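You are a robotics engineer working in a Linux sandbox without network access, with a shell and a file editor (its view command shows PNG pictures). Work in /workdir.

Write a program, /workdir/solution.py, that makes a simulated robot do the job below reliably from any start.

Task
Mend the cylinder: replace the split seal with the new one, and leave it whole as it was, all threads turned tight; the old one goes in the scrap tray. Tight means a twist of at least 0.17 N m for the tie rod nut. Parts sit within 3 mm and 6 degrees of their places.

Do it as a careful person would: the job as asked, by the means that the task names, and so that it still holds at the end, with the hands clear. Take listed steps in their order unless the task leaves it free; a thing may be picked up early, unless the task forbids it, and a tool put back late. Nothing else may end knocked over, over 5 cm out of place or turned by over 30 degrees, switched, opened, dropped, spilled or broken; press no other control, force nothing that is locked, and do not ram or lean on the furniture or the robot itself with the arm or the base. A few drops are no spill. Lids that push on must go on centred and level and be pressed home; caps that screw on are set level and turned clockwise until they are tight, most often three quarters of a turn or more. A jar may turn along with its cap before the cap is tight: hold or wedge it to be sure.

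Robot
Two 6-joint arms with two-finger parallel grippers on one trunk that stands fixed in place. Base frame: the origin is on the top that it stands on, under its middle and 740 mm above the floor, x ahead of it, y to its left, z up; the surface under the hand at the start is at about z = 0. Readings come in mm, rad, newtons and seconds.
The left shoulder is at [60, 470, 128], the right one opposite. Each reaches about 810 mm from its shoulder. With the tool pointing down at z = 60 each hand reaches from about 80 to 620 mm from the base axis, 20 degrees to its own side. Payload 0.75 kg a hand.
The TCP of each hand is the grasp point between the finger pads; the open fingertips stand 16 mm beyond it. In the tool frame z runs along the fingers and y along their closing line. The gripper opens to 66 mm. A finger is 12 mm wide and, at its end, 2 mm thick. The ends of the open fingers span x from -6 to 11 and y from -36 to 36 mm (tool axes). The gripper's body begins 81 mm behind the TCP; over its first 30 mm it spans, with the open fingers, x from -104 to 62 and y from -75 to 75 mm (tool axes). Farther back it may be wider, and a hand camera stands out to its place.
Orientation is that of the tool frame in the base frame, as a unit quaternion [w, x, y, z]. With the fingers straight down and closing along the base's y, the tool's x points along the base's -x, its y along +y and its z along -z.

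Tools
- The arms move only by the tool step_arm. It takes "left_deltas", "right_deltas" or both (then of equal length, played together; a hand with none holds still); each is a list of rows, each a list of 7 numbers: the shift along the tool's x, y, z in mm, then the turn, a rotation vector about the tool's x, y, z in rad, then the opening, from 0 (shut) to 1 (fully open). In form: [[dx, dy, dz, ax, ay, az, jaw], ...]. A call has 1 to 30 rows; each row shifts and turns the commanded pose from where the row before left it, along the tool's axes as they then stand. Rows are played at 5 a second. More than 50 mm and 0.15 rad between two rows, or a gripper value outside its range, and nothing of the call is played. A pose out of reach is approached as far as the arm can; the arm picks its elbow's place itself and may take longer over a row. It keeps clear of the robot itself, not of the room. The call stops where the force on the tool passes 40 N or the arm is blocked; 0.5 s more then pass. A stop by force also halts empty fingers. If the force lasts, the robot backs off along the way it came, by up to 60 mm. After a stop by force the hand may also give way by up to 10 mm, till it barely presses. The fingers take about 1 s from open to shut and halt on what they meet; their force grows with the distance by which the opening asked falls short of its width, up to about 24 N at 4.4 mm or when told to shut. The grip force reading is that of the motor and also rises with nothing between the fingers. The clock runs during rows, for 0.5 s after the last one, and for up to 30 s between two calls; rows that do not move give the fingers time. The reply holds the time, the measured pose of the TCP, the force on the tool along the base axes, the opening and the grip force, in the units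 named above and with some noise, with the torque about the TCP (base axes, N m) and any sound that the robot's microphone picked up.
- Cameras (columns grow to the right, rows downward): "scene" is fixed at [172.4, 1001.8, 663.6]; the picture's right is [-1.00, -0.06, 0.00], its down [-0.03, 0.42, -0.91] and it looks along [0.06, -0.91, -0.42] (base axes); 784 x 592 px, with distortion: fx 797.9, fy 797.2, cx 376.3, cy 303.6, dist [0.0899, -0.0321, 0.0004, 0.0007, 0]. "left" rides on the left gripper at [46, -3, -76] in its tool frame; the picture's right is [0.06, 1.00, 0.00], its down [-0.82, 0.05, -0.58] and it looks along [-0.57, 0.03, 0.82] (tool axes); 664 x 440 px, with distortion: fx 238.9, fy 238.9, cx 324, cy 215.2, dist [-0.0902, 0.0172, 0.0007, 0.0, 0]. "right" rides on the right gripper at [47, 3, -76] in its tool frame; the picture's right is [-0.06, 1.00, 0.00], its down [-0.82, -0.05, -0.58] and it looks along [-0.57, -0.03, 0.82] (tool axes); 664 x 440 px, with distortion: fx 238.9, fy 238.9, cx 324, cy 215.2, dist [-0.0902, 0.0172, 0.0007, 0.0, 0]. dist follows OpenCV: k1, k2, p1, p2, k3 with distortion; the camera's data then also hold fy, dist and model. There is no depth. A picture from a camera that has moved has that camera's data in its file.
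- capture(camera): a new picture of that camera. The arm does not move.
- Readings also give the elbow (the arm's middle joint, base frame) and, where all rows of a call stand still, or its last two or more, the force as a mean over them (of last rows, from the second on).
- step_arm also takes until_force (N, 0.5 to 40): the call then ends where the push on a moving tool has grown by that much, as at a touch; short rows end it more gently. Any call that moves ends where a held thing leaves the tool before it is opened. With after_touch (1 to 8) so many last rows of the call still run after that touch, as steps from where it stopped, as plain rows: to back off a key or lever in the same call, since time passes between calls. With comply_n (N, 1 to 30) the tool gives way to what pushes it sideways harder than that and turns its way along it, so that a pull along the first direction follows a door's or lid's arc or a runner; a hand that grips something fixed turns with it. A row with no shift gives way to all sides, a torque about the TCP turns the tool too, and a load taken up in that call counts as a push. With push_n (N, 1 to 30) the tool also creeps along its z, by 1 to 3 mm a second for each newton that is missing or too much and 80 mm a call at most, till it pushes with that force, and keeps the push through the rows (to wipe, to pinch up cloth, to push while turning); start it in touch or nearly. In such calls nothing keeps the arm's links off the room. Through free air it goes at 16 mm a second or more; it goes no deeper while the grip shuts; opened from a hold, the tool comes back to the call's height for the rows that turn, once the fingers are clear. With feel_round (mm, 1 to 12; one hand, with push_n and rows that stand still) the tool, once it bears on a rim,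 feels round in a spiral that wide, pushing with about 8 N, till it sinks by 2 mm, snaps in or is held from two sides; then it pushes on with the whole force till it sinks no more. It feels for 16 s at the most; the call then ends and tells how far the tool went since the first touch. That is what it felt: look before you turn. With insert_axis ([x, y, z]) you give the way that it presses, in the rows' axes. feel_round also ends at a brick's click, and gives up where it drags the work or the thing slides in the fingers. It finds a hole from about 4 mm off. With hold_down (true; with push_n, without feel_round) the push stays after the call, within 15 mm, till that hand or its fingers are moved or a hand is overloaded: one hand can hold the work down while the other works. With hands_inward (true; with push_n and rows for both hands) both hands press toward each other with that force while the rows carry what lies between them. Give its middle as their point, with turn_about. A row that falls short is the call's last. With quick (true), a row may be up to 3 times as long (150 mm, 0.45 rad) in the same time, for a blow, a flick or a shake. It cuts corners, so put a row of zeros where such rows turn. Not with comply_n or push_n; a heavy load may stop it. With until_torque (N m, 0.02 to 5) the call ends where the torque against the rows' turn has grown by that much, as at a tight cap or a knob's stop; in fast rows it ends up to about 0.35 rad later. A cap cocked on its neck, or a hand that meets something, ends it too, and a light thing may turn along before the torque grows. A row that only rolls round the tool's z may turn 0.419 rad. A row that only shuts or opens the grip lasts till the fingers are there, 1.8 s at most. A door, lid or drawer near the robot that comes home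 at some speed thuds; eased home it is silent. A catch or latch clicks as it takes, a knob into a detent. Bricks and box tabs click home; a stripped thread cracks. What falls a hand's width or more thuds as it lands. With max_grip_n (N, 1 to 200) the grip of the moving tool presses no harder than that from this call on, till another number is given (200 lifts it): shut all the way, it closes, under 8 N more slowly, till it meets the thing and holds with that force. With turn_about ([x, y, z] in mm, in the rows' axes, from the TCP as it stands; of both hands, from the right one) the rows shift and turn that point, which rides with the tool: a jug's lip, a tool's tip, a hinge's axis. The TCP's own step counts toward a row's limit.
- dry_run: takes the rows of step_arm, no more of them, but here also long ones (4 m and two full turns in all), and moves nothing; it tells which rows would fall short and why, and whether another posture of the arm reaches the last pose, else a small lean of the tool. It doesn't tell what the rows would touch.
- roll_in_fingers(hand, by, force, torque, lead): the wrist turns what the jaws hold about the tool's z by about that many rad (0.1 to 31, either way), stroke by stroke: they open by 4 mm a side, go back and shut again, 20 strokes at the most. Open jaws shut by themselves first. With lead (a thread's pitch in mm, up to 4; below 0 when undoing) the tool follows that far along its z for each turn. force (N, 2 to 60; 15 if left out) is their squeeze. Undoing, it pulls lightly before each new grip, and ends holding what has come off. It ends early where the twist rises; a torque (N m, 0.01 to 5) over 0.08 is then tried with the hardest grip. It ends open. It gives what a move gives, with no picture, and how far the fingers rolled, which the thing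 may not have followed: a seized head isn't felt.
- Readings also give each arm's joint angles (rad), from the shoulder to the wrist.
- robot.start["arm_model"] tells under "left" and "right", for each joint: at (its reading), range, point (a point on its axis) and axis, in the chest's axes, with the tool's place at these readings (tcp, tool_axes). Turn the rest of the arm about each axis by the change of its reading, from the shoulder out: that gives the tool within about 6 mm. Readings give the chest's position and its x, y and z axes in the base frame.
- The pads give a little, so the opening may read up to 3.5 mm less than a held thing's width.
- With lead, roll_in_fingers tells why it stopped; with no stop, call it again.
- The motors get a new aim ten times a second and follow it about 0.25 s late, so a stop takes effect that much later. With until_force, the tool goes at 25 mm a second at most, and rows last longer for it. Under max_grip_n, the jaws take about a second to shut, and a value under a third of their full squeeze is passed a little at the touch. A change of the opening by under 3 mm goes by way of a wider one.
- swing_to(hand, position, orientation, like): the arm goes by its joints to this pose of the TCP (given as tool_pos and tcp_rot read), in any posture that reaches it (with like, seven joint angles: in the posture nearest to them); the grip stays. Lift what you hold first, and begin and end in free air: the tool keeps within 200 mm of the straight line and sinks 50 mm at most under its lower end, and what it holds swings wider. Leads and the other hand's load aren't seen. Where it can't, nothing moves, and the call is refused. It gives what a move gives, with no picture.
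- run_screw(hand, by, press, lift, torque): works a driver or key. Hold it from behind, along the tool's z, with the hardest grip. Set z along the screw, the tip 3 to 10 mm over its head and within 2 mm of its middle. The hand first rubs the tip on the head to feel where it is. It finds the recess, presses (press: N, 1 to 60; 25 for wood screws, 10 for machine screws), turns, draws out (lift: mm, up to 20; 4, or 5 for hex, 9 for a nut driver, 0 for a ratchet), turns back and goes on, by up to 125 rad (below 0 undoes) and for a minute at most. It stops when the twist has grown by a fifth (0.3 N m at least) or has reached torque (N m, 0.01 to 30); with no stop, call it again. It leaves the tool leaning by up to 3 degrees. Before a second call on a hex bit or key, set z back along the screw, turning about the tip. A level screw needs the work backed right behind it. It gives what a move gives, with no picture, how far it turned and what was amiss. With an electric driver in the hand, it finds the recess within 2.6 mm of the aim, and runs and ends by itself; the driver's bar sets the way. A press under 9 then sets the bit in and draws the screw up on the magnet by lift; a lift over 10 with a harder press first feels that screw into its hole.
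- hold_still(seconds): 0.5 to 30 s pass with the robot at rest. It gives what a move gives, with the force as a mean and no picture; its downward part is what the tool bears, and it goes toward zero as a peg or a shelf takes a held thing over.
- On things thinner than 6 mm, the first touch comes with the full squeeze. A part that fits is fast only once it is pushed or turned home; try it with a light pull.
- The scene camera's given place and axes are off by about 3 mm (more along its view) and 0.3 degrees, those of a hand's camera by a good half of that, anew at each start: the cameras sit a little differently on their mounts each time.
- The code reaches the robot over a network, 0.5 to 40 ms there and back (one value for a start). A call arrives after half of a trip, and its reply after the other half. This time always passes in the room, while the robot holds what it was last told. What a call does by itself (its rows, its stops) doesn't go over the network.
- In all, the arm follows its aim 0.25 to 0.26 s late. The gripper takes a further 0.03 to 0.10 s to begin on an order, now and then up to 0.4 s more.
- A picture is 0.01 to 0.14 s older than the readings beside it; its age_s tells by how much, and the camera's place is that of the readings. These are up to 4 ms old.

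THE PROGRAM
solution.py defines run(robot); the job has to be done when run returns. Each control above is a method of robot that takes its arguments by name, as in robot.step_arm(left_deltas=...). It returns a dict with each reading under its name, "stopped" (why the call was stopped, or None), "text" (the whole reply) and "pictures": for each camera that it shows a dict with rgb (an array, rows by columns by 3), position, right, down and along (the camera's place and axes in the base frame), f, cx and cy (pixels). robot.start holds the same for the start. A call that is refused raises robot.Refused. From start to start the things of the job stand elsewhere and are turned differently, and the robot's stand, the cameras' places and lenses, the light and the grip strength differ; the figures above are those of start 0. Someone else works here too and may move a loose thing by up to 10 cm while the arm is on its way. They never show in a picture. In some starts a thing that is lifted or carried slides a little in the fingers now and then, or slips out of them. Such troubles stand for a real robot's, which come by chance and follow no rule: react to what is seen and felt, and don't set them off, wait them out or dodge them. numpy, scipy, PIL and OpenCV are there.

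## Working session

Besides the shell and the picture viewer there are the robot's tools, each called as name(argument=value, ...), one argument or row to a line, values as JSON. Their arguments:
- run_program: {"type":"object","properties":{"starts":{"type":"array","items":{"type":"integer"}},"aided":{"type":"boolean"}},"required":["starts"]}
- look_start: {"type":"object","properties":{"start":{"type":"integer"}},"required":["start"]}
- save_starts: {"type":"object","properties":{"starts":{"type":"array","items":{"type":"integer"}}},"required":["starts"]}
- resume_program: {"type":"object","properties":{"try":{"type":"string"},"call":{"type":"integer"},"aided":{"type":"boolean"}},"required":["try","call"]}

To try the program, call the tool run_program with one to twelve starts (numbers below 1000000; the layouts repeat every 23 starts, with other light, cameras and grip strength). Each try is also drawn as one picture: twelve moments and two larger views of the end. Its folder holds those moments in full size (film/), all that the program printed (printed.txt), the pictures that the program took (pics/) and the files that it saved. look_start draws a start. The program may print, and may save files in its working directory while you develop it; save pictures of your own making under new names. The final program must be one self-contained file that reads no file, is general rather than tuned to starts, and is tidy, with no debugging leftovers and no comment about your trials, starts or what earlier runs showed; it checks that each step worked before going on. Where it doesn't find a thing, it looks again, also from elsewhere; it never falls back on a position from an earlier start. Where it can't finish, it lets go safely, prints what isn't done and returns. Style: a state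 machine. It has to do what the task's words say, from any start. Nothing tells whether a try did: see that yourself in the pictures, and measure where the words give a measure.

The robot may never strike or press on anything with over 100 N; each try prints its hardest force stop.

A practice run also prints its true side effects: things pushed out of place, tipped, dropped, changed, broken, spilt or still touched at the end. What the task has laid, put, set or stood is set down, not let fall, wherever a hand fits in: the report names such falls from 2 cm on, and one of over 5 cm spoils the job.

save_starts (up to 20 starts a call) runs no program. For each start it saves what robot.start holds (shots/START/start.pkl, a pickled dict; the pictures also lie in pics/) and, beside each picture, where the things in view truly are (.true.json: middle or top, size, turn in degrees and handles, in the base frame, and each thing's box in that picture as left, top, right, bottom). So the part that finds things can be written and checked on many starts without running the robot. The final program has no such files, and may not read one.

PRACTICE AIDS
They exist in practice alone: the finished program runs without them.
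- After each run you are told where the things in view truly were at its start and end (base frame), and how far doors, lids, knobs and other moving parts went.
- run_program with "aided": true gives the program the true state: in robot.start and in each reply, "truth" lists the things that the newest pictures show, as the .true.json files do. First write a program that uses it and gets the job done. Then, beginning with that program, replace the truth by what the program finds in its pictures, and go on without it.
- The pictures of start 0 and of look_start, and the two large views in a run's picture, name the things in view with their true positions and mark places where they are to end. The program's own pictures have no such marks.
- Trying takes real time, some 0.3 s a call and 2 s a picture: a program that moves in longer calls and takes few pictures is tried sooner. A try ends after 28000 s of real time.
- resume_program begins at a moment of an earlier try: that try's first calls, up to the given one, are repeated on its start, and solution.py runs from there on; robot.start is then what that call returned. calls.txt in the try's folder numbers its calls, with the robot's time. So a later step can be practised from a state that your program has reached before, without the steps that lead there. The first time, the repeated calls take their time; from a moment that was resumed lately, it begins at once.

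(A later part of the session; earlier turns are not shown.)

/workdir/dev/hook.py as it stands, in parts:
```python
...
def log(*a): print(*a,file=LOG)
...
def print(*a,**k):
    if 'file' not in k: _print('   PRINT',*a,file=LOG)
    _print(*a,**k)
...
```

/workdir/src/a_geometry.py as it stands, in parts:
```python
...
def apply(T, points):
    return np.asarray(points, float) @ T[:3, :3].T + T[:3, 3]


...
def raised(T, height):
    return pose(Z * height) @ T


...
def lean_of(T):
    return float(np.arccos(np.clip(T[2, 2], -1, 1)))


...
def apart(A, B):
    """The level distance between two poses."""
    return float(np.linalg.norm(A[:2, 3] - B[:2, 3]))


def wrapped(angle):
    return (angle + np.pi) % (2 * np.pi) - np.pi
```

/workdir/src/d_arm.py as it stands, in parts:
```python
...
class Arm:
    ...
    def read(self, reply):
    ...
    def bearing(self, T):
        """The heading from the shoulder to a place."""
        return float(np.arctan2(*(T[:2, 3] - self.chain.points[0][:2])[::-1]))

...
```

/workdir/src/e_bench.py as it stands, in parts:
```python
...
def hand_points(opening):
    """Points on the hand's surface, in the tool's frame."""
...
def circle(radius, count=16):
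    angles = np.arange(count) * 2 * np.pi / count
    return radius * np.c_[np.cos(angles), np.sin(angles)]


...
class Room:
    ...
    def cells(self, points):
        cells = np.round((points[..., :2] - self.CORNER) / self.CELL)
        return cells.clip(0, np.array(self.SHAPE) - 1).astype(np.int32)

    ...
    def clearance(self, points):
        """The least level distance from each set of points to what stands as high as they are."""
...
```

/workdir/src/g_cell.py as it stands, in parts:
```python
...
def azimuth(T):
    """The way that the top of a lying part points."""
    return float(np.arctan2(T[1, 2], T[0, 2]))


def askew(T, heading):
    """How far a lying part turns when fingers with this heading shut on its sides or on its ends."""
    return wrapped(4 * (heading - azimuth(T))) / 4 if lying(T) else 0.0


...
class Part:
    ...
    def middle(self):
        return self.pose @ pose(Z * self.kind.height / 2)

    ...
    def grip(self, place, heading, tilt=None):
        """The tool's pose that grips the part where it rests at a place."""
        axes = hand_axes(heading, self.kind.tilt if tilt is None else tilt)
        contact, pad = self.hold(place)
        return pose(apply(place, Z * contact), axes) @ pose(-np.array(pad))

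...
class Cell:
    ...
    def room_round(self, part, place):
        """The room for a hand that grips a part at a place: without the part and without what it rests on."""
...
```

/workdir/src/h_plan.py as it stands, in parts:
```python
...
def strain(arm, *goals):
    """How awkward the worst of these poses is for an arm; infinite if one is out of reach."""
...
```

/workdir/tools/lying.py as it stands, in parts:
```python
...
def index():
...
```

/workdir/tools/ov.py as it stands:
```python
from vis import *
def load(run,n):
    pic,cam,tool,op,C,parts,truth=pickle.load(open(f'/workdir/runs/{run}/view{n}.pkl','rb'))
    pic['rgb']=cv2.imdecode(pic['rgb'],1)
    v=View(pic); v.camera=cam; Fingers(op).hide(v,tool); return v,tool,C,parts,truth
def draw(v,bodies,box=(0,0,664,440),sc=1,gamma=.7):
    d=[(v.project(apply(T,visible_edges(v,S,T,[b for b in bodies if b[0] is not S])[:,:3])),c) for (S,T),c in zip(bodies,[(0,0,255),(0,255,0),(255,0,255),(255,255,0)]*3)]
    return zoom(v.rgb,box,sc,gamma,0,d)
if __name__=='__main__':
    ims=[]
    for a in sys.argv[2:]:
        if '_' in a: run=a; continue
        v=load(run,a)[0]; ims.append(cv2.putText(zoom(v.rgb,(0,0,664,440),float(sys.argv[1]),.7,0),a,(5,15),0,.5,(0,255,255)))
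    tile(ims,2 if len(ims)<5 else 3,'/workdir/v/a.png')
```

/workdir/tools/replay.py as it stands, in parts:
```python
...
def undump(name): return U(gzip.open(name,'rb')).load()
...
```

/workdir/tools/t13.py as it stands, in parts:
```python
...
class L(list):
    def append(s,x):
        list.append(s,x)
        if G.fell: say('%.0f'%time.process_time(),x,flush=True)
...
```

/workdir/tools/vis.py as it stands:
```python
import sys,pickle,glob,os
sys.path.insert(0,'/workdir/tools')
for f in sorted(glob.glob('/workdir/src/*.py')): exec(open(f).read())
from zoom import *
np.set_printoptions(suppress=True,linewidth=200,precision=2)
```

```bash
cd /workdir; cat src/f_search.py src/e_bench.py src/c_models.py; cat /tmp/t2.py
```

```text
# --------------------------------------------------------------------------------------
# Searching a picture for a thing by its colours
# --------------------------------------------------------------------------------------


def ramp(values, none, full):
    return ((values - none) / (full - none)).clip(0, 1).astype(np.float32)


def colour_layers(view):
    """How much each pixel looks like each material, judged against the colour of the bench."""
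    red, green, blue = cv2.split(np.log(cv2.GaussianBlur(view.rgb.astype(np.float32), (0, 0), 1) + 8))
    tones = cv2.merge([red - green, blue - green, (red + green + blue) / 3])
    pixels = np.mgrid[4:view.width:8, 4:view.height:8].reshape(2, -1).T
    ground = view.on_level(pixels, 0)
    samples = tones[pixels[:, 1], pixels[:, 0]]
    near = view.shows(pixels) & (abs(ground[:, :2] - [250, 0]) < [300, 550]).all(1)
    greenish = (abs(samples[:, :2] - [-0.12, -0.05]) < [0.2, 0.22]).all(1) & (samples[:, 2] > 3.7)
    if (near & greenish).sum() > 30:
        samples = samples[near & greenish]
    bench = np.array([np.percentile(samples[:, 0], 30), *np.median(samples[:, 1:], axis=0)])
    for _ in range(4):
        misses = np.linalg.norm(samples[:, :2] - bench[:2], axis=1)
        bench = np.median(samples[misses <= max(0.05, misses.min())], axis=0)
    redder, bluer, lighter = cv2.split(tones - bench.astype(np.float32))
    slope = np.sqrt(view.slopes[0] ** 2 + view.slopes[1] ** 2).max(2)
    return {"bench": ramp(np.hypot(redder, 0.6 * bluer), 0.085, 0.045) * ramp(lighter, -1.2, -0.9),
            "blue": ramp(bluer - redder, 0.2, 0.4), "bright blue": ramp(bluer - redder, 0.6, 1.0),
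            "warm": ramp(redder - bluer, 0.45, 0.8), "orange": ramp(redder, 0.3, 0.5) * ramp(bluer, -0.1, -0.3),
            "dark": ramp(lighter, -0.5, -1.0) * ramp(abs(redder - bluer), 0.6, 0.4),
            "pale": ramp(lighter, 0.05, 0.25) * ramp(abs(redder - bluer), 0.6, 0.4), "edge": saturate(slope)}


def ring(inner, outer):
    return lambda x, y: (inner <= np.hypot(x, y)) & (np.hypot(x, y) <= outer)


def frame(half_x, half_y, inner, outer):
    """The band that lies from inner to outer beyond a rectangle."""
    def inside(x, y):
        beyond = np.maximum(abs(x) - half_x, abs(y) - half_y)
        return (inner <= beyond) & (beyond <= outer)
    return inside


class Pattern:
    """Patches of colour that give a thing away. Each is a weight, a layer, a height and a level shape.

    They lie within radius of its middle and are tried every step millimetres, at each of the turns;
    a score under least means that it is not there."""

    def __init__(self, radius, step, turns, least, *patches):
        self.radius, self.step, self.turns, self.least, self.patches = radius, step, turns, least, patches

    def candidates(self, view, around, reach, count=3):
        """The likeliest places within reach of a point and on its level, best first: (score, pose)."""
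        layers, step, level = colour_layers(view), self.step, around[2]
        offsets = np.arange(-reach - self.radius, reach + self.radius + step, step)
        grid = np.stack(np.meshgrid(around[0] + offsets, around[1] + offsets, indexing="ij"), -1)
        x, y = np.mgrid[-self.radius:self.radius + 0.1:step, -self.radius:self.radius + 0.1:step]
        maps = [self.level_map(view, layers[layer], grid, level + height) for _, layer, height, _ in self.patches]
        scores = np.zeros((len(self.turns), *grid.shape[:2]), np.float32)
        for score, turn in zip(scores, self.turns):
            for (weight, _, _, shape), (values, seen) in zip(self.patches, maps):
                kernel = np.float32(shape(x * np.cos(turn) + y * np.sin(turn), y * np.cos(turn) - x * np.sin(turn)))
                total, share = (cv2.filter2D(m, -1, kernel / kernel.sum()) for m in (values, seen))
                score += weight * total / np.maximum(share, 0.7 if weight > 0 else 0.05)
        best, found = scores.max(0), []
        best[np.linalg.norm(grid - around[:2], axis=2) > reach] = -1
        for _ in range(count):
            i, j = np.unravel_index(best.argmax(), best.shape)
            found.append((float(best[i, j]), pose([*grid[i, j], level], rot(Z * self.turns[scores[:, i, j].argmax()]))))
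            best[np.linalg.norm(grid - grid[i, j], axis=2) < 0.6 * self.radius] = -1
        return found

    @staticmethod
    def level_map(view, layer, grid, height):
        points = apply(inv(view.camera), np.dstack([grid, np.full(grid.shape[:2], height)]))
        pixels = view.pixels(points)
        seen = np.float32(view.shows(pixels.reshape(-1, 2)).reshape(grid.shape[:2]) & (points[..., 2] > 20))
        return cv2.remap(layer, np.float32(pixels), None, cv2.INTER_LINEAR) * seen, seen


CYLINDER_LOOKS = Pattern(96, 4, np.radians(np.arange(-90, 90, 7.5)), 0.45,
                         (0.7, "blue", 10, frame(60, 80, -18, -2)), (-0.7, "blue", 5, frame(60, 80, 7, 16)),
                         (-0.3, "bright blue", 10, frame(60, 80, -18, -2)), (0.25, "warm", 143, ring(0, 13)),
                         (0.3, "dark", 145, lambda x, y: np.hypot(abs(x) - 28, abs(y) - 28) < 9))
TRAY_LOOKS = Pattern(92, 4, np.radians(np.arange(-90, 90, 5)), 0.55,
                     (1, "orange", 16, frame(65, 55, -25, 0)), (-1, "orange", 16, frame(65, 55, 2, 12)))
NEW_SEAL_LOOKS, OLD_SEAL_LOOKS = (Pattern(40, 2.5, [0], 0.5, (1, layer, 10, ring(14, 23)), (-1, layer, 7, ring(33, 40)))
                                  for layer in ("bright blue", "warm"))
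NUT_LOOKS = Pattern(30, 2, [0], 0.5, (1, "dark", 11, ring(0, 11)), (-1, "dark", 11, ring(23, 30)))
HEAD_LOOKS = Pattern(60, 2, np.radians(np.arange(-45, 45, 7.5)), 0.6,
                     (0.6, "warm", 37, ring(6, 14)), (-0.6, "warm", 37, ring(27, 33)),
                     (0.8, "edge", 22.5, frame(38, 38, -1.2, 1.2)), (-0.3, "bench", 22.5, frame(38, 38, -12, -2)))
BARREL_LOOKS = Pattern(39, 1.5, [0], 0.12, (1.5, "edge", 79.3, ring(24, 29)), (-1, "edge", 79.3, ring(17, 21)),
                       (-1, "edge", 79.3, ring(33, 38)))
LYING_BARREL_LOOKS = Pattern(68, 4, [0], 0.3, (1, "pale", 35, ring(0, 24)), (-1, "pale", 35, ring(58, 68)))
# --------------------------------------------------------------------------------------
# The room on the bench
# --------------------------------------------------------------------------------------


def hand_points(opening):
    """Points on the hand's surface, in the tool's frame."""
    points = []
    for back in np.arange(0, 97, 12.0):
        for x in (max(-2 - 0.36 * back, -24), min(9 + 0.2 * back, 24)):
            for y in (opening / 2, opening / 2 + min(1.5 + 0.42 * back, 30)):
                points += [(x, y, 16 - back), (x, -y, 16 - back)]
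    for (x0, x1), half, (z0, z1) in (((-104, 62), 75, (-111, -81)), ((-104, 50), 50, (-260, -111))):
        axes = [np.linspace(a, b, int((b - a) / 17) + 2) for a, b in ((x0, x1), (-half, half), (z0, z1))]
        grid = np.stack(np.meshgrid(*axes), -1).reshape(-1, 3)
        points += list(grid[((grid == grid.min(0)) | (grid == grid.max(0))).any(1)])
    return np.array(points)


def circle(radius, count=16):
    angles = np.arange(count) * 2 * np.pi / count
    return radius * np.c_[np.cos(angles), np.sin(angles)]


def column(corners, top):
    """Points round an upright body over these corners."""
    return np.vstack([np.c_[corners, np.full(len(corners), z)] for z in (0, top / 2, top)])


class Room:
    """How high things stand on the bench, cell by cell, and how far points keep from them."""

    CELL, STEP, HEADROOM, UNSEEN = 4.0, 5.0, 6.0, 268.0
    CORNER, SHAPE, LEVELS = np.array([-160.0, -720.0]), (220, 360), 90

    def __init__(self, heights=None):
        self.heights = np.zeros(self.SHAPE, np.float32) if heights is None else heights.copy()
        self.field = None

    def cells(self, points):
        cells = np.round((points[..., :2] - self.CORNER) / self.CELL)
        return cells.clip(0, np.array(self.SHAPE) - 1).astype(np.int32)

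    def mask(self, corners):
        mask = np.zeros(self.SHAPE, np.uint8)
        return cv2.fillConvexPoly(mask, cv2.convexHull(self.cells(corners)[:, ::-1].copy()), 1) > 0

    def hides(self, point, eye):
        """Whether something stands in the line of sight to a point."""
        ray = np.linspace(point, eye, 60)
        return (self.heights[tuple(self.cells(ray).T)] > ray[:, 2] + 15).any()

    def add(self, points):
        """Stands the hull of these points on the bench."""
        mask = self.mask(points)
        self.heights[mask] = np.maximum(self.heights[mask], points[:, 2].max())
        self.field = None

    def clear(self, points):
        """Takes away all that stands within the hull of these points."""
        self.heights[self.mask(points)] = 0
        self.field = None

    def bounds(self, view, bare):
        """For each cell, the least height at which the view shows bare bench behind it."""
        places = np.indices(self.SHAPE).reshape(2, -1).T * self.CELL + self.CORNER
        bounds = np.full(len(places), self.UNSEEN, np.float32)
        for height in (190, 140, 100, 70, 45, 25, 12, 0):
            points = apply(inv(view.camera), np.c_[places, np.full(len(places), height)])
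            pixels = view.pixels(points)
            u, v = np.round(pixels).astype(int).clip(0, [view.width - 1, view.height - 1]).T
            bounds[(points[:, 2] > 50) & view.shows(pixels) & bare[v, u]] = height
        return bounds.reshape(self.SHAPE)

    def carve(self, views, known):
        """Takes the heights that two views vouch for, leaving out the known things, given by their hulls."""
        bounds = []
        for view in views:
            bare = np.uint8((colour_layers(view)["bench"] > 0.5) & (view.rgb.max(2) < 243))
            bare = cv2.erode(cv2.morphologyEx(bare, cv2.MORPH_OPEN, np.ones((5, 5))), np.ones((3, 3)))
            for hull in known:
                if apply(inv(view.camera), hull)[:, 2].min() > 50 and hull[:, 2].max() < 30:
                    outline = cv2.convexHull(np.int32(view.project(hull)))
                    cv2.polylines(cv2.fillConvexPoly(bare, outline, 1), [outline], True, 1, 9)
            bounds.append(self.bounds(view, bare > 0))
        self.heights = np.sort(bounds, axis=0)[1]
        for hull in known:
            self.heights[cv2.dilate(np.uint8(self.mask(hull)), np.ones((5, 5))) > 0] = 0
        self.heights = cv2.morphologyEx(self.heights, cv2.MORPH_OPEN, np.ones((3, 3)))
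        self.heights = cv2.morphologyEx(self.heights, cv2.MORPH_CLOSE, np.ones((7, 7)))
        self.lean_back()

    def lean_back(self):
        """What is tall at the far side of the bench is a leaflet, which faces the robot and leans away from it."""
        for i in range(self.cells(np.array([300, 0]))[0], self.SHAPE[0]):
            before = cv2.dilate(self.heights[i - 1:i], np.ones((1, 1 + 2 * (i % 2))))[0]
            self.heights[i] = np.minimum(self.heights[i], np.maximum(before, 40) + 1.7 * self.CELL)
        self.field = None

    def clearance(self, points):
        """The least level distance from each set of points to what stands as high as they are."""
        if self.field is None:
            tops = np.where(self.heights > 0, self.heights + self.HEADROOM, -1)
            self.field = np.array([cv2.distanceTransform(np.uint8(tops < level * self.STEP), cv2.DIST_L2, 5)
                                   for level in range(self.LEVELS)]).clip(0, 100) * self.CELL
        i, j = np.moveaxis(self.cells(points), -1, 0)
        return self.field[(points[..., 2] / self.STEP).astype(int).clip(0, self.LEVELS - 1), i, j].min(-1)
# --------------------------------------------------------------------------------------
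# The shapes of the fingers and of the parts
# --------------------------------------------------------------------------------------

# One finger in the tool's frame, y counted outward from the opening: ridge, tip and back edge.
RIDGE, TIP_OUTER, TIP_NEAR, TIP_FAR, BACK = np.array(
    [[18.8, 22.5, -35], [8.4, 1.25, 15.9], [8.1, 0.1, 15.9], [-1.35, -0.05, 15.4], [-22.85, 5.8, -45]])


class Fingers:
    """Both fingers at a given opening, as a solid that Fit can use."""

    def __init__(self, opening):
        self.sides = [(np.array([1, sign, 1]), sign * opening / 2 * Y) for sign in (-1, 1)]

    def outline(self, eye, spacing):
        lines = ((RIDGE, TIP_OUTER, X + Y + Z), (TIP_NEAR, TIP_FAR, Z - Y), (TIP_FAR, BACK, -X - Y))
        return np.vstack([line_points(a * flip + offset, b * flip + offset, spacing, out * flip, DARK)[1:-1]
                          for flip, offset in self.sides for a, b, out in lines])

    def crossing(self, eye, ways):
        return np.zeros(len(ways)), np.zeros(len(ways))

    def hide(self, view, tool):
        """Marks the part of the view that the fingers cover."""
        shoulder = 0.75 * RIDGE + 0.25 * TIP_OUTER
        corners = np.array([shoulder + 90 * Y, shoulder, TIP_OUTER, TIP_NEAR, TIP_FAR, BACK,
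                            BACK + [-7, 2, -20], BACK + [-7, 130, -20]])
        border = np.linspace(corners, np.roll(corners, -1, 0), 8, endpoint=False, axis=1).reshape(-1, 3)
        view.hidden[:] = 0
        for flip, offset in self.sides:
            polygon = view.project(apply(tool, border * flip + offset))
            cv2.fillPoly(view.hidden, [np.round(polygon).astype(np.int32)], 1)
        view.hidden = cv2.dilate(view.hidden, np.ones((5, 5), np.uint8))


def box(half_x, half_y, chamfer=0.0, at=(0, 0)):
    """Corners of a rectangle, anticlockwise, perhaps with its corners cut off."""
    a, b, c = half_x, half_y, chamfer
    half = [(a, c - b), (a, b - c), (a - c, b), (c - a, b)] if chamfer else [(a, -b), (a, b)]
    return np.array(half + [(-x, -y) for x, y in half]) + at


TIE_RODS = np.array([(28, 28), (-28, 28), (-28, -28), (28, -28)], float)

# The fixed base, in its own frame: z = 0 is the bench, the axis of the cylinder is x = y = 0.
BASE = ([Prism(box(59.5, 79.4), 0, 10.2, BLUE), Prism(box(38.2, 38.2, 5.4), 10, 34, ANY, "tsc")]
        + [Round(5, 10, 12.5, YELLOW, at=(48 * i, 68 * j)) for i in (-1, 1) for j in (-1, 1)]
        + [Prism(box(24.1, 7.7, at=(0, 45.7 * j)), 10, 27.5, DARK) for j in (-1, 1)]
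        + [Round(3.75, 34, 141.5, ANY, "s", at=corner) for corner in TIE_RODS])

# The loose parts, each with z = 0 at its foot.
ROD_SEAT = 22.0
ROD = [Round(24.35, 12, 28, ANY, "s"), Round(10.5, 28, 43, ANY, ""), Round(8, 43, 136.8, ANY, "st"),
       Round(4.7, 136.8, 151, ANY, "s")]
NEW_SEAL, OLD_SEAL = ([Round(24.05, 0.5, 12.6, kind, bore=13), Round(22.8, 12.6, 14, kind, "th", bore=13)]
                      for kind in (BLUE, YELLOW))
BARREL = [Round(28.2, 0, 79.3, ANY, "tbsch", bore=24.9)]
HEAD = ([Prism(box(38, 38, 5), 4.6, 22.5, ANY, "tbsc"), Round(14.55, 22.5, 39.5, YELLOW, "tbsh", bore=9.2)]
        + [Round(4.8, 22, 22.5, ANY, "h", at=corner, bore=4.75) for corner in TIE_RODS])
NUT = [Silhouette([Round(11.05, 4.4, 21.8, DARK), Round(7.75, 0.2, 4.4, DARK, "bs")])]
NUT_FACE = [Round(10.25, 22, 22.05, ANY, "b"), Round(5.5, 22, 22.05, DARK, "tb"), Round(4.15, 22, 22.05, DARK, "tb")]
import sys; sys.path.insert(0,'/workdir/tools')
from replay import *
job,_=undump('/workdir/runs/029_start119/state74.pkl'); c=job.cell; p=job.part; pl=job.planner; rng=np.random.default_rng(int(sys.argv[1]))
def tryit(tag,xy,z,lean,az):
    p.pose=p.at_rest(pose([*xy,0],rot(Z*az)@rot(Y*lean))@pose(-Z*11),z); p.where=Where.ON_BENCH
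    g=pl.fetching(p,p.pose) or pl.shifting(p)
    print(tag,(xy-c.cylinder[:2,3]).round(),'lean %.0f az %.0f'%np.degrees([lean,az]).tolist().__iter__().__next__().__class__(0).__class__ if 0 else 'lean %.0f az %.0f'%tuple(np.degrees([lean,az])),g and (g.arm.side,round(g.cost,1),round(np.degrees(wrapped(g.heading))),round(g.tilt,2)),flush=True)
C=c.cylinder[:2,3]
if sys.argv[1]=='0':
    for xy,lean,az in (((27,8),0,0),((27,8),3.14,0),((27,6),1.57,1.57),((8,27),1.57,0),((10,27),1.57,1.57),((27,0),0,0),((-27,0),1.57,0),((0,-27),1.57,1.57),((20,18),1.57,.7),((20,18),1.57,3.9)): tryit('head',C+xy,HEAD_TOP,lean,az)
    for k in range(5): tryit('tray',apply(c.tray,[rng.uniform(-45,45),rng.uniform(-35,35),0])[:2],4,rng.choice([0,1.57,1.57]),rng.uniform(0,6.3))
else:
    for xy in ((50,20),(50,-20),(-50,10),(-50,-30),(0,66),(10,-66),(38,55),(-38,-55)):
        for lean in (0,1.57): tryit('plate',C+xy,10,lean,rng.uniform(0,6.3))
```

```bash
cd /workdir; for s in 208 211 213 214 209; do echo "### $s"; grep -n -m2 -B3 "neither\|shut to" runs/032_start$s/log.txt | cut -c1-200; grep "standing" runs/032_start$s/log.txt | tail -1 | sed 's/.*\/[0-9]* \[/[/' ; done; cat tools/replay.py | head -40
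```

```text
### 208
216-  sight 374 r 0.88/411 fix [ 0.   0.   0.   0.   0.1 -0.1] at [271.1 -74.2 176.8]
217-  mounted first nut 0.97/65 0.97/66 0.97/66 True rise 0.0 [ 0.4 -0.3  1.3  0.1  0.5 -0. ] [([271.0, -72.0], [132.0, 154.0], -24.0, 0)] [([243.0, -100.0], [22.0, 174.0], -90.0, 0)]
218-== FETCH second nut call 375 t 616.4 cpu 36
219:   PRINT Setback: neither hand can get at the second nut.
--
226-  mounted second nut 0.34/29 0.14/28 0.10/29 False rise -120.8 [ 0.   0.1  1.2 -0.   0.   0. ] [([271.0, -72.0], [132.0, 154.0], -24.0, 0)] [([243.0, -100.0], [22.0, 174.0], -90.0, 0)]
227-  standing second nut True 62 57 58 48 46 50 64 39 48 50 50 74 65 42 35 62 67 65 74 50 71 65 52 57 67 61 0.65/23 [ 141.9 -216.8   11.1 -118.5   90. ] [([138.0, -227.0], [-3.0, 25.0], -22.0, 90)] N
228-== FETCH second nut call 380 t 623.2 cpu 37
229:   PRINT Setback: neither hand can get at the second nut.
[ 142.1 -216.8   11.1 -116.2   90. ] [([138.0, -227.0], [-3.0, 25.0], -22.0, 90)] None
### 211
192-  sight 305 r 0.00/0 fix [0. 0. 0. 0. 0. 0.] at [ 309.  -361.8   68.7]
193-  standing fourth nut True 0.96/54 [ 310.  -363.4    1.9  152.1    0. ] [([309.0, -363.0], [0.0, 22.0], 166.0, 0)] None
194-== FETCH first nut call 305 t 500.5 cpu 31
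195:   PRINT Setback: neither hand can get at the first nut.
--
202-  mounted first nut 0.00/31 0.22/32 0.03/32 False rise 23.1 [-0.1 -0.1  6.2  0.  -0.  -0. ] [([321.0, -39.0], [-3.0, 25.0], 5.0, 90)] [([243.0, 0.0], [22.0, 174.0], -90.0, 0)]
203-  standing first nut True 38 38 38 60 48 36 96 80 73 46 41 54 62 42 33 62 45 50 50 61 46 57 52 52 58 67 58 10 10 5 13 22 21 32 18 17 32 13 20 12 9 18 35 0 30 36 32 0 25 39 17 0 40 20 11 11 10 9 17
204-== FETCH first nut call 310 t 507.3 cpu 34
205:   PRINT Setback: neither hand can get at the first nut.
[320.9 -50.3  11.   92.5  90. ] [([321.0, -39.0], [-3.0, 25.0], 5.0, 90)] None
### 213
255-  sight 444 r 0.78/359 fix [ 0.4  0.1  0.2 -0.  -0.3  0. ] at [ 217.1 -129.6  176.2]
256-  mounted second nut 0.89/66 0.89/66 0.88/66 True rise 0.0 [ 0.1  0.2  0.   0.3 -0.1 -0. ] [([215.0, -128.0], [132.0, 154.0], 97.0, 0)] [([243.0, -100.0], [22.0, 174.0], -90.0, 0)]
257-== FETCH third nut call 445 t 737.5 cpu 31
258:   PRINT Setback: neither hand can get at the third nut.
--
265-  mounted third nut 0.12/33 0.25/36 0.25/36 False rise 11.0 [ 0.4 -0.   7.5  0.   0.1 -0. ] [([234.0, -71.0], [129.0, 158.0], 99.0, 90)] [([243.0, -100.0], [22.0, 174.0], -90.0, 0)]
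266-  standing third nut True 100 100 0 0 100 100 100 100 100 0 0 0 0 0 0 100 100 67 100 100 100 100 0 0 0 0 0 67 70 67 54 67 60 33 56 73 29 64 36 44 46 36 55 33 64 55 50 62 11 40 67 50 7 15 64 64 67 
267-== FETCH third nut call 450 t 745.4 cpu 34
268:   PRINT Setback: neither hand can get at the third nut.
[223.3 -72.9 142.9  12.4  88.7] [([234.0, -71.0], [129.0, 158.0], 99.0, 90)] None
### 214
152-  sight 272 r 0.85/186 fix [-0.3 -0.  -0.2  0.  -0.1  0. ] at [ 112.6 -187.6   72.3]
153-  standing fourth nut True 0.98/50 [ 113.2 -187.     0.7 -119.     0. ] [([113.0, -186.0], [0.0, 22.0], -94.0, 0)] None
154-== FETCH first nut call 272 t 452.1 cpu 28
155:   PRINT Setback: neither hand can get at the first nut.
--
171-  mounted first nut 0.24/17 0.06/17 0.00/16 False rise -109.6 [-0.  -0.3  1.7  0.1 -0.   0. ] [([244.0, -66.0], [127.0, 159.0], -85.0, 90)] [([243.0, -100.0], [22.0, 174.0], -90.0, 0)]
172-  standing first nut True 100 100 100 54 46 57 90 86 68 62 46 73 91 86 59 50 59 68 74 53 53 64 68 58 54 58 62 84 100 100 38 50 68 90 86 64 58 58 68 91 86 59 55 64 68 79 53 57 77 68 62 58 58 46 22 
173-== FETCH first nut call 282 t 470.3 cpu 34
174:   PRINT Setback: neither hand can get at the first nut.
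[ 325.  -113.5    6.3 -120.    53.3] [([320.0, -121.0], [0.0, 22.0], 94.0, 0)] None
### 209
140-  move 274 z 156.5 miss [ 0.7  1.4 -2.4 -0.4  0.1  0.1] F [2.6 2.6 5.5]
141-  settle True 3 [-0.1 -0.5 -1.5 -0.2 -0.1 -0.4]
142-  take 280 29.5 2.2 [ 1.2 -0.1 10. ]
143:   PRINT Setback: the fingers shut to 28 mm, not on the first nut.
--
154-  move 290 z 156.2 miss [-0.4 -2.  -0.6 -0.1  0.2 -0. ] F [0.5 2.1 5.3]
155-  settle True 3 [-0.5  0.6 -0.7  0.1  0.1  0.2]
156-  take 296 29.3 0.1 [ 1.2 -0.1 10. ]
157:   PRINT Setback: the fingers shut to 28 mm, not on the first nut.
[ 270.3  -72.9  143.2 -115.7   73. ] [([266.0, -82.0], [126.0, 164.0], -10.0, 62)] None
"""Replays saved views through the present see_mounted / see_standing. Args: run state_call view [view...]"""
import sys,glob,pickle,gzip,time,re,os
from ov import *
cv2.setNumThreads(1)
class Rb:
    class Refused(Exception): pass
import vis
class U(pickle.Unpickler):
    def persistent_load(s,k): return Rb if k=='robot' else eval(k)
    def find_class(s,m,n): return globals()[n] if n in ('Job','Cell','Planner','Part','Arm','Chain','PoseError','Room') else super().find_class(m,n)
def undump(name): return U(gzip.open(name,'rb')).load()
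FITS=[]
_F=Fit.__init__
def _i(s,*a,**k): _F(s,*a,**k); FITS.append(s)
Fit.__init__=_i
def states(run):
    st=None
    for l in open(f'/workdir/runs/{run}/log.txt'):
        if l.startswith('=='): w=l.split(); st=(w[1],int(w[w.index('call')+1]))
        m=re.match(r'  sight (\d+)',l)
        if m and st: yield st,int(m.group(1))
def truth_of(part,truth,near):
    nm='tie rod nut' if part.kind is NUT_KIND else part.name
    L=sorted([t for t in truth if nm in t['name'] and 'centre' in t],key=lambda t:np.linalg.norm(np.array(t['centre'][:2])-near[:2]))
    return L[0] if L else None
def one(run,n,what):
    (name,n0)=dict((b,a) for a,b in states(run))[n]
    job,_=undump(f'/workdir/runs/{run}/state{n0}.pkl'); c=job.cell; p=job.part; v,tool,C,parts,truth=load(run,n); FITS.clear(); t=time.process_time()
    if what=='m': ok=c.see_mounted(v,p,(0,p.kind.rest,*p.kind.gates) if name=='SEARCH' else (p.rise,))
    else: ok=c.see_standing([v],p,450 if name=='SEARCH' else 130)
    mid=p.middle[:3,3]+getattr(c,'shift',0); tr=truth_of(p,truth,mid)
    print(run,n,name,p.name,ok,mid.round(),'lean %.0f az %.0f'%(np.degrees(lean_of(p.pose)),np.degrees(azimuth(p.pose))),'truth',tr and (tr['centre'],tr['tilt'],tr['yaw']),'best',sorted([round(f.support,2) for f in FITS if f.count>15])[-3:],len(FITS),'%.1fs'%(time.process_time()-t),flush=True)
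    return v,p,c
if __name__=='__main__':
    for a in sys.argv[1:]:
        if '_' in a: run=a
        elif a in 'ms': what=a
        else: one(run,int(a),what)
```

```bash
cd /workdir; cat > /tmp/t3.py <<'E'
import sys; sys.path.insert(0,'/workdir/tools')
from replay import *
for run,n in (('208',375),('211',305),('213',445),('214',272)):
    job,_=undump(f'/workdir/runs/032_start{run}/state{n}.pkl'); c=job.cell; p=job.part
    room=c.room_round(p,p.pose); res=[]
    print(run,'middle',(p.middle[:3,3]-c.cylinder[:3,3]).round(),'lean %.0f az %.0f'%(np.degrees(lean_of(p.pose)),np.degrees(azimuth(p.pose))),[(q.name,q.where.name,(q.middle[:3,3]-c.cylinder[:3,3]).round().tolist()) for q in c.parts if apart(q.middle,p.middle)<70 and q is not p])
    for arm in c.arms:
        for h in np.radians(np.arange(-180,180,10)):
            for t in np.linspace(-1.0,1.3,13):
                tool=p.grip(p.pose,h,t)
                g=[room.clearance(apply(tool,hand_points(o))) for o in (36,29)]
                if max(g)>0:
                    s=strain(arm,tool,raised(tool,70)); s2=strain(arm,tool,raised(tool,40))
                    res.append((arm.side,round(np.degrees(h)),round(t,2),np.round(g,1).tolist(),round(s,1),round(s2,1),'askew %.2f'%askew(p.pose,h),'aside %.1f'%abs(wrapped(h-arm.bearing(p.pose)))))
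    ok=[r for r in res if r[5]<np.inf]
    print(len(res),len(ok))
    for r in sorted(ok,key=lambda r:-max(r[3]))[:8]: print('  ',r)
    if not ok: print(res[:30:3])
E
python3 /tmp/t3.py
```

```text
208 middle [-106. -127.   11.] lean 90 az -117 []
0 0
[]
211 middle [ 27.  -6. 144.] lean 177 az 35 [('head', 'MOUNTED', [0.0, 0.0, 130.0]), ('barrel', 'MOUNTED', [0.0, 0.0, 74.0]), ('split seal', 'SCRAPPED', [0.0, 0.0, 57.0]), ('new seal', 'MOUNTED', [0.0, 0.0, 57.0])]
70 34
   ('left', -180, np.float64(-0.04), [0.0, 4.0], np.float64(2.9), np.float64(2.0), 'askew 0.00', 'aside 2.0')
   ('left', -180, np.float64(0.15), [0.0, 4.0], inf, np.float64(2.8), 'askew 0.00', 'aside 2.0')
   ('left', -170, np.float64(0.15), [0.0, 4.0], inf, np.float64(2.5), 'askew 0.00', 'aside 1.8')
   ('left', -160, np.float64(0.53), [0.0, 4.0], inf, np.float64(2.5), 'askew 0.00', 'aside 1.6')
   ('left', -160, np.float64(0.72), [0.0, 4.0], inf, np.float64(2.6), 'askew 0.00', 'aside 1.6')
   ('left', -160, np.float64(0.92), [0.0, 4.0], inf, np.float64(2.6), 'askew 0.00', 'aside 1.6')
   ('left', -40, np.float64(-0.04), [0.0, 4.0], inf, np.float64(2.5), 'askew 0.00', 'aside 0.4')
   ('left', -20, np.float64(0.15), [0.0, 4.0], np.float64(1.8), np.float64(1.2), 'askew 0.00', 'aside 0.8')
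213 middle [ -8.  30. 143.] lean 89 az 11 [('first nut', 'MOUNTED', [28.0, 28.0, 143.0]), ('second nut', 'MOUNTED', [-28.0, -28.0, 143.0]), ('head', 'MOUNTED', [0.0, 0.0, 130.0]), ('barrel', 'MOUNTED', [0.0, 0.0, 74.0]), ('split seal', 'SCRAPPED', [0.0, 0.0, 57.0]), ('new seal', 'MOUNTED', [0.0, 0.0, 57.0])]
68 41
   ('left', -100, np.float64(0.53), [0.0, 4.0], np.float64(0.5), np.float64(0.3), 'askew -0.36', 'aside 0.5')
   ('left', -100, np.float64(0.72), [0.0, 4.0], np.float64(0.5), np.float64(0.5), 'askew -0.36', 'aside 0.5')
   ('left', -90, np.float64(1.11), [0.0, 4.0], np.float64(2.2), np.float64(2.2), 'askew -0.19', 'aside 0.3')
   ('left', -90, np.float64(1.3), [0.0, 4.0], np.float64(2.0), np.float64(2.0), 'askew -0.19', 'aside 0.3')
   ('left', -80, np.float64(0.72), [0.0, 4.0], np.float64(0.6), np.float64(0.6), 'askew -0.01', 'aside 0.1')
   ('left', -80, np.float64(0.92), [0.0, 4.0], np.float64(2.0), np.float64(2.0), 'askew -0.01', 'aside 0.1')
   ('left', -80, np.float64(1.11), [0.0, 4.0], np.float64(3.2), np.float64(3.2), 'askew -0.01', 'aside 0.1')
   ('left', -80, np.float64(1.3), [4.0, 4.0], np.float64(3.6), np.float64(3.6), 'askew -0.01', 'aside 0.1')
214 middle [ 78. -23.  11.] lean 180 az -25 []
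0 0
[]
```

```bash
cd /workdir; cat > /tmp/t4.py <<'E'
import sys; sys.path.insert(0,'/workdir/tools')
from replay import *
ims=[]
for run,n in (('208',375),('211',310),('214',272),('148',17)):
    job,_=undump(f'/workdir/runs/032_start{run}/state{n}.pkl'); c=job.cell; p=job.part
    h=c.room(p).heights; im=cv2.applyColorMap(np.uint8(np.sqrt(h/268).clip(0,1)*255),cv2.COLORMAP_JET); im[h==0]=255
    im=cv2.resize(im,None,fx=2.5,fy=2.5,interpolation=cv2.INTER_NEAREST); i,j=c.fixtures.cells(p.middle[:3,3]); cv2.circle(im,(int(j*2.5),int(i*2.5)),7,(0,0,0),2)
    ims.append(im[::-1,::-1])
cv2.imwrite('/workdir/v/a.png',np.vstack([np.hstack(ims[:2]),np.hstack(ims[2:])]))
E
python3 /tmp/t4.py
```

```text
(no output)
```

View /workdir/v/a.png

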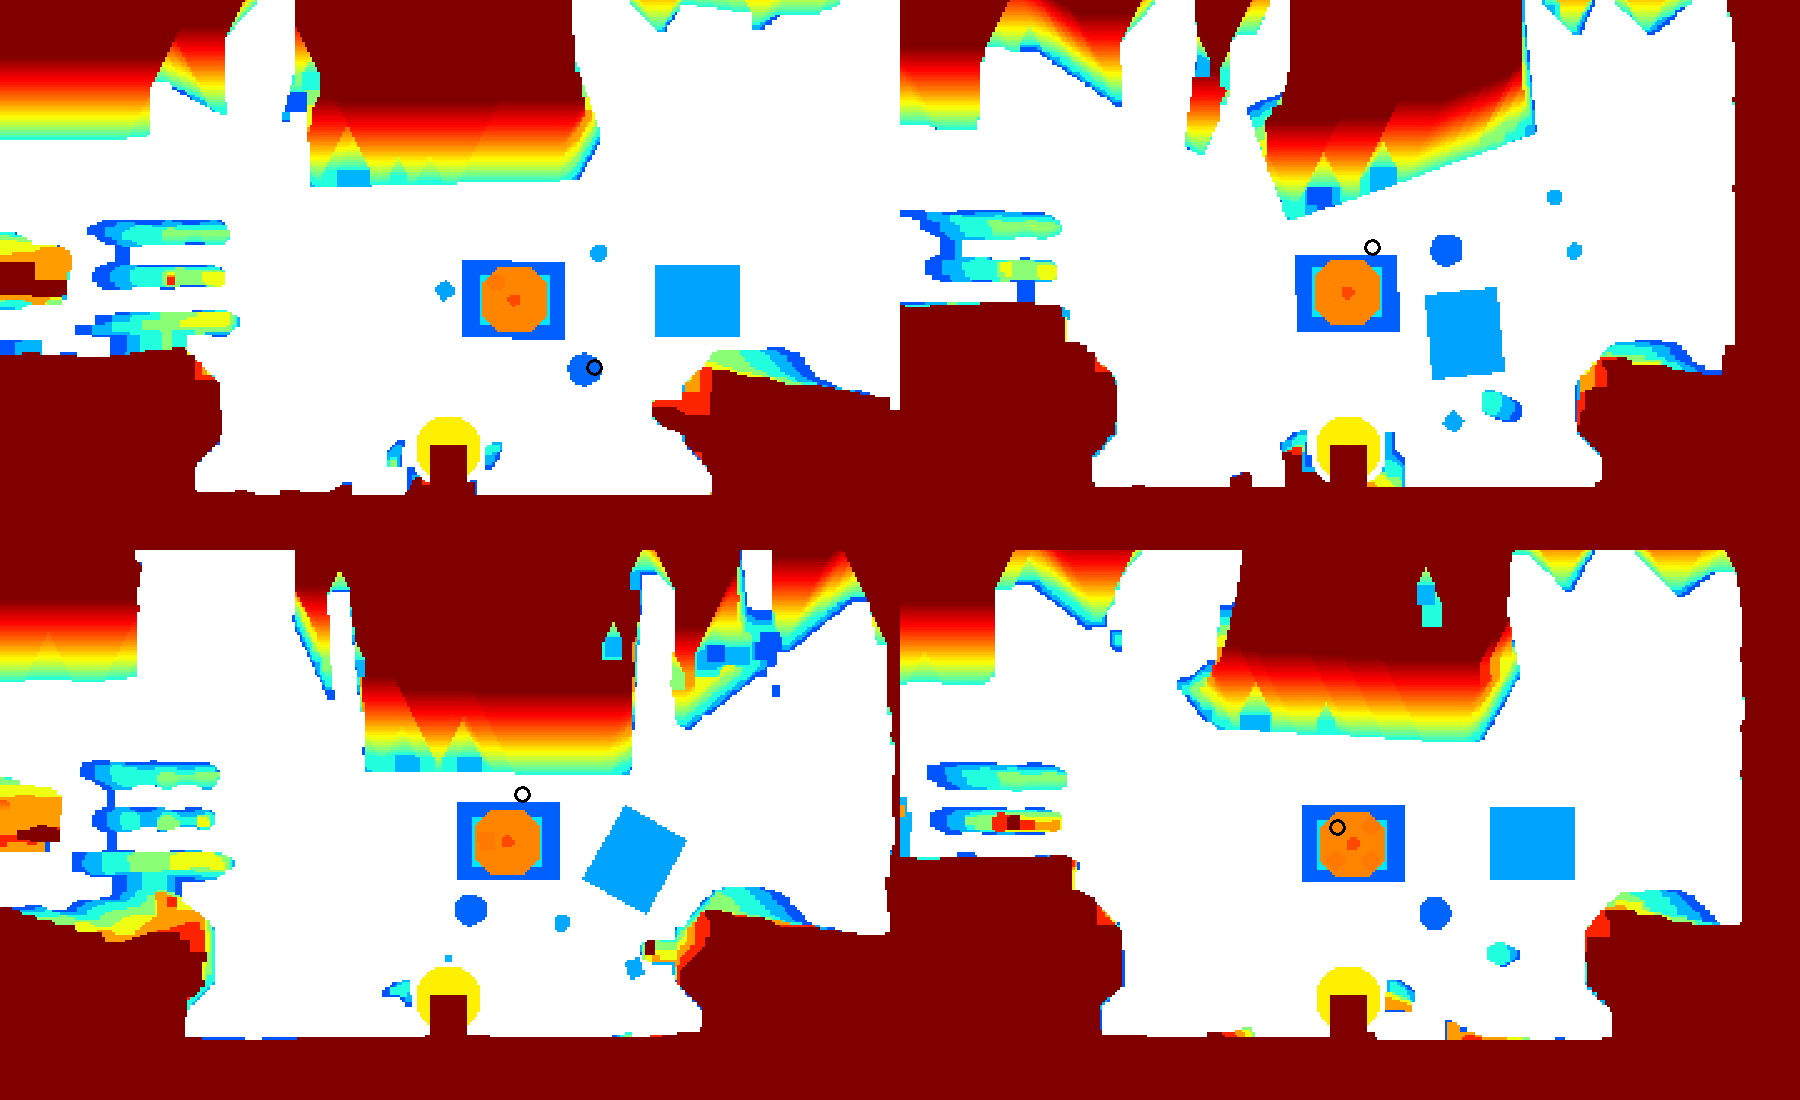

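```bash
cd /workdir; python3 - <<'E'
import glob,re
runs=[r for r in sorted(glob.glob('runs/0*_start*')) if r[5:8] in ('019','020','023','024','029','031') or r[5:8]=='032' and int(r.split('start')[1])<200]
print(len(runs))
for r in runs:
    st=None; L=open(r+'/log.txt').read().split('\n')
    for i,l in enumerate(L):
        if l.startswith('=='): st=l
        if 'PRINT' in l and ('left the' in l):
            nxt=next((x for x in L[i:] if x.startswith('  standing') and 'True' in x or x.startswith('  mounted') and 'True' in x),'')
            prev=next((x for x in L[i::-1] if x.startswith('  sight')),'')
            print(r[5:],st[3:st.index('call')],'| from',re.findall(r'at (\[.*?\])',prev),'| landed',re.findall(r'\[\(.*?\)\]',nxt)[:1])
E
```

```text
57
020_start10 LIFT head  | from ['[101.4 152.4  64.5]'] | landed ['[([98.0, 153.0], [0.0, 39.0], -105.0, 0)]']
020_start10 LIFT nut 3  | from ['[312.  138.9  63.6]'] | landed ['[([331.0, 164.0], [-3.0, 25.0], 143.0, 90)]']
023_start10 LIFT barrel  | from ['[242.   -0.9 182.4]'] | landed ['[([243.0, 0.0], [34.0, 114.0], -88.0, 0)]']
023_start10 LIFT barrel  | from ['[243.5  -0.6 179.4]'] | landed ['[([243.0, 0.0], [34.0, 114.0], -91.0, 0)]']
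023_start10 FIT second nut  | from ['[ 242.2 -143.7   64.7]'] | landed ['[([360.0, -175.0], [0.0, 22.0], 4.0, 180)]']
024_start75 LIFT head  | from ['[ 331.3 -500.3   83.7]'] | landed ['[([331.0, -495.0], [0.0, 39.0], -151.0, 0)]']
024_start77 PARK first nut  | from ['[272.7 -71.7 196.5]'] | landed ['[([348.0, 131.0], [-6.0, 32.0], 2.0, 53)]']
024_start77 FIT fourth nut  | from ['[ 317.8 -237.8   67.8]'] | landed ['[([365.0, -288.0], [0.0, 22.0], -133.0, 90)]']
024_start79 UNSCREW third nut  | from ['[214.   27.2 170.4]'] | landed ['[([215.0, 28.0], [139.0, 161.0], -86.0, 0)]']
024_start80 LIFT first nut  | from ['[252.3 136.9  65.2]'] | landed ['[([271.0, 119.0], [-3.0, 25.0], -139.0, 90)]']
024_start80 LIFT fourth nut  | from ['[ 263.4 -289.    44. ]'] | landed ['[([263.0, -286.0], [0.0, 22.0], -176.0, 0)]']
029_start115 PARK third nut  | from ['[215.3  26.3 195.2]'] | landed ['[([280.0, 160.0], [-5.0, 27.0], 160.0, 90)]']
029_start115 LIFT head  | from ['[121.3 165.3  63.3]'] | landed ['[([116.0, 165.0], [0.0, 39.0], -102.0, 0)]']
029_start119 LIFT first nut  | from ['[269.9  27.8 197.9]'] | landed []
029_start120 PARK fourth nut  | from ['[ 270.6 -126.2  193.8]'] | landed ['[([462.0, -419.0], [-3.0, 25.0], 16.0, 90)]']
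029_start120 LIFT third nut  | from ['[ 339.9 -266.2   67.8]'] | landed ['[([324.0, -279.0], [0.0, 22.0], -108.0, 0)]']
```

```bash
cd /workdir; python3 - <<'E'
import glob,re
import numpy as np
runs=[r for r in sorted(glob.glob('runs/0*_start*')) if r[5:8] in ('023','024','029','031','032')]
out=[]
for r in runs:
    st=None; G=[];T=[];F=[]
    for l in open(r+'/log.txt'):
        if l.startswith('=='):
            st=l.split()[1]
            if st=='TIGHTEN': T.append([])
        if l.startswith('  roll'):
            w=l.split()
            if st=='TIGHTEN': T[-1].append(float(w[5])); G.append(float(w[9]))
            if st=='SCREW' and float(w[3])>5.6: F.append(float(w[5]))
    if T: out.append((np.percentile(G,10),r[5:],np.percentile(G,90),np.mean(F),[round(float(np.mean(sorted(t)[-2:])),2) for t in T if t]))
for o in sorted(out)[:14]+sorted(out)[-3:]: print('%.1f %s %.1f free %.3f'%o[:4],o[4])
E
```

```text
20.7 029_start120 21.3 free 0.031 [0.35, 0.24, 0.29, 0.26]
20.7 024_start79 21.4 free 0.035 [0.3, 0.31, 0.31, 0.28]
21.6 032_start149 22.4 free 0.028 [0.28, 0.32, 0.27, 0.28, 0.28, 0.39, 0.34, 0.39, 0.3, 0.35, 0.29, 0.35, 0.29]
21.7 024_start51 22.3 free 0.038 [0.27, 0.28, 0.29, 0.27]
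21.7 032_start148 22.4 free 0.030 [0.3, 0.3, 0.29, 0.32, 0.3, 0.38, 0.28, 0.35, 0.29, 0.29, 0.38, 0.32, 0.3]
22.5 024_start69 23.4 free 0.034 [0.34, 0.31, 0.3, 0.32]
22.7 024_start76 23.2 free 0.037 [0.38, 0.35, 0.32, 0.33]
22.7 032_start212 23.4 free 0.033 [0.32, 0.32, 0.4, 0.3, 0.31, 0.35, 0.3, 0.37, 0.43, 0.41, 0.4, 0.29, 0.39]
23.5 024_start75 24.3 free 0.031 [0.34, 0.3, 0.3, 0.3]
23.6 029_start121 24.4 free 0.038 [0.33, 0.32, 0.32, 0.27]
23.7 023_start55 24.3 free 0.029 [0.38, 0.29, 0.28, 0.27]
24.5 031_start140 25.3 free 0.027 [0.3, 0.31, 0.28, 0.27]
26.8 029_start117 27.4 free 0.030 [0.32, 0.28, 0.35, 0.31]
28.5 023_start46 29.4 free 0.036 [0.34, 0.24, 0.31, 0.31]
32.7 031_start141 33.4 free 0.032 [0.4, 0.3, 0.33, 0.3]
32.7 023_start4 33.5 free 0.054 [0.3, 0.24, 0.35, 0.29]
32.7 023_start48 33.5 free 0.018 [0.36, 0.36, 0.31, 0.38]
```

```bash
cd /workdir; cp -r src /tmp/src_032; cat tools/edit.py tools/build.py tools/mocks.sh; cat src/a_geometry.py
```

```text
def sub(path,old,new):
    s=open(path).read(); assert s.count(old)==1,(path,old[:70],s.count(old)); open(path,'w').write(s.replace(old,new))
def between(path,a,b,new):
    s=open(path).read(); assert s.count(a)==1,(path,a,s.count(a)); i=s.index(a); j=s.index(b,i) if b else len(s); open(path,'w').write(s[:i]+new+s[j:])
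g='/workdir/src/g_cell.py'; h='/workdir/src/h_plan.py'; j='/workdir/src/i_job.py'; d='/workdir/src/d_arm.py'
import sys,glob
parts=[open(f).read().strip('\n') for f in sorted(glob.glob('/workdir/src/*.py'))]
parts+=[open(f).read().strip('\n') for f in sys.argv[1:]]
open('/workdir/solution.py','w').write('\n\n\n'.join(parts)+'\n')
#!/bin/bash
cd /workdir/tools; printf '%s\n' "$@" | xargs -P2 -n1 python3 mock.py 2>&1 | cut -c1-${W:-380}
"""Mends a tie rod cylinder: takes it apart, scraps the split seal, fits the new one and tightens the nuts."""

from dataclasses import dataclass
from enum import Enum, auto

import cv2
import numpy as np

# --------------------------------------------------------------------------------------
# Rigid motions: 4 x 4 matrices, millimetres and radians
# --------------------------------------------------------------------------------------

X, Y, Z = np.eye(3)


def rot(vector):
    return cv2.Rodrigues(np.asarray(vector, float))[0]


def rot_log(R):
    axis = np.array([R[2, 1] - R[1, 2], R[0, 2] - R[2, 0], R[1, 0] - R[0, 1]]) / 2
    sine, cosine = np.linalg.norm(axis), (np.trace(R) - 1) / 2
    if cosine < -0.99:
        return cv2.Rodrigues(np.ascontiguousarray(R))[0].ravel()
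    return axis * (np.arctan2(sine, cosine) / sine if sine > 1e-12 else 1.0)


def pose(position=(0, 0, 0), R=None):
    T = np.eye(4)
    T[:3, 3] = position
    if R is not None:
        T[:3, :3] = R
    return T


def inv(T):
    return pose(-T[:3, :3].T @ T[:3, 3], T[:3, :3].T)


def apply(T, points):
    return np.asarray(points, float) @ T[:3, :3].T + T[:3, 3]


def nudged(T, step):
    """T shifted by step[:3] and turned about its own origin by step[3:], in the parent's axes."""
    return pose(T[:3, 3] + step[:3], rot(step[3:]) @ T[:3, :3])


def difference(goal, T):
    """The step for which nudged(T, step) is goal."""
    return np.r_[goal[:3, 3] - T[:3, 3], rot_log(goal[:3, :3] @ T[:3, :3].T)]


def nearest_rotation(M):
    U, _, V = np.linalg.svd(M)
    return U @ np.diag([1, 1, np.linalg.det(U @ V)]) @ V


def unit(v):
    return v / np.maximum(np.linalg.norm(v, axis=-1, keepdims=True), 1e-12)


def raised(T, height):
    return pose(Z * height) @ T


def yaw_of(T):
    """How far T is turned about the vertical, judged by its y axis."""
    return float(np.arctan2(-T[0, 1], T[1, 1]))


def lean_of(T):
    return float(np.arccos(np.clip(T[2, 2], -1, 1)))


def upright(T, z=0.0):
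    return pose([*T[:2, 3], z], rot(Z * yaw_of(T)))


def apart(A, B):
    """The level distance between two poses."""
    return float(np.linalg.norm(A[:2, 3] - B[:2, 3]))


def wrapped(angle):
    return (angle + np.pi) % (2 * np.pi) - np.pi
```

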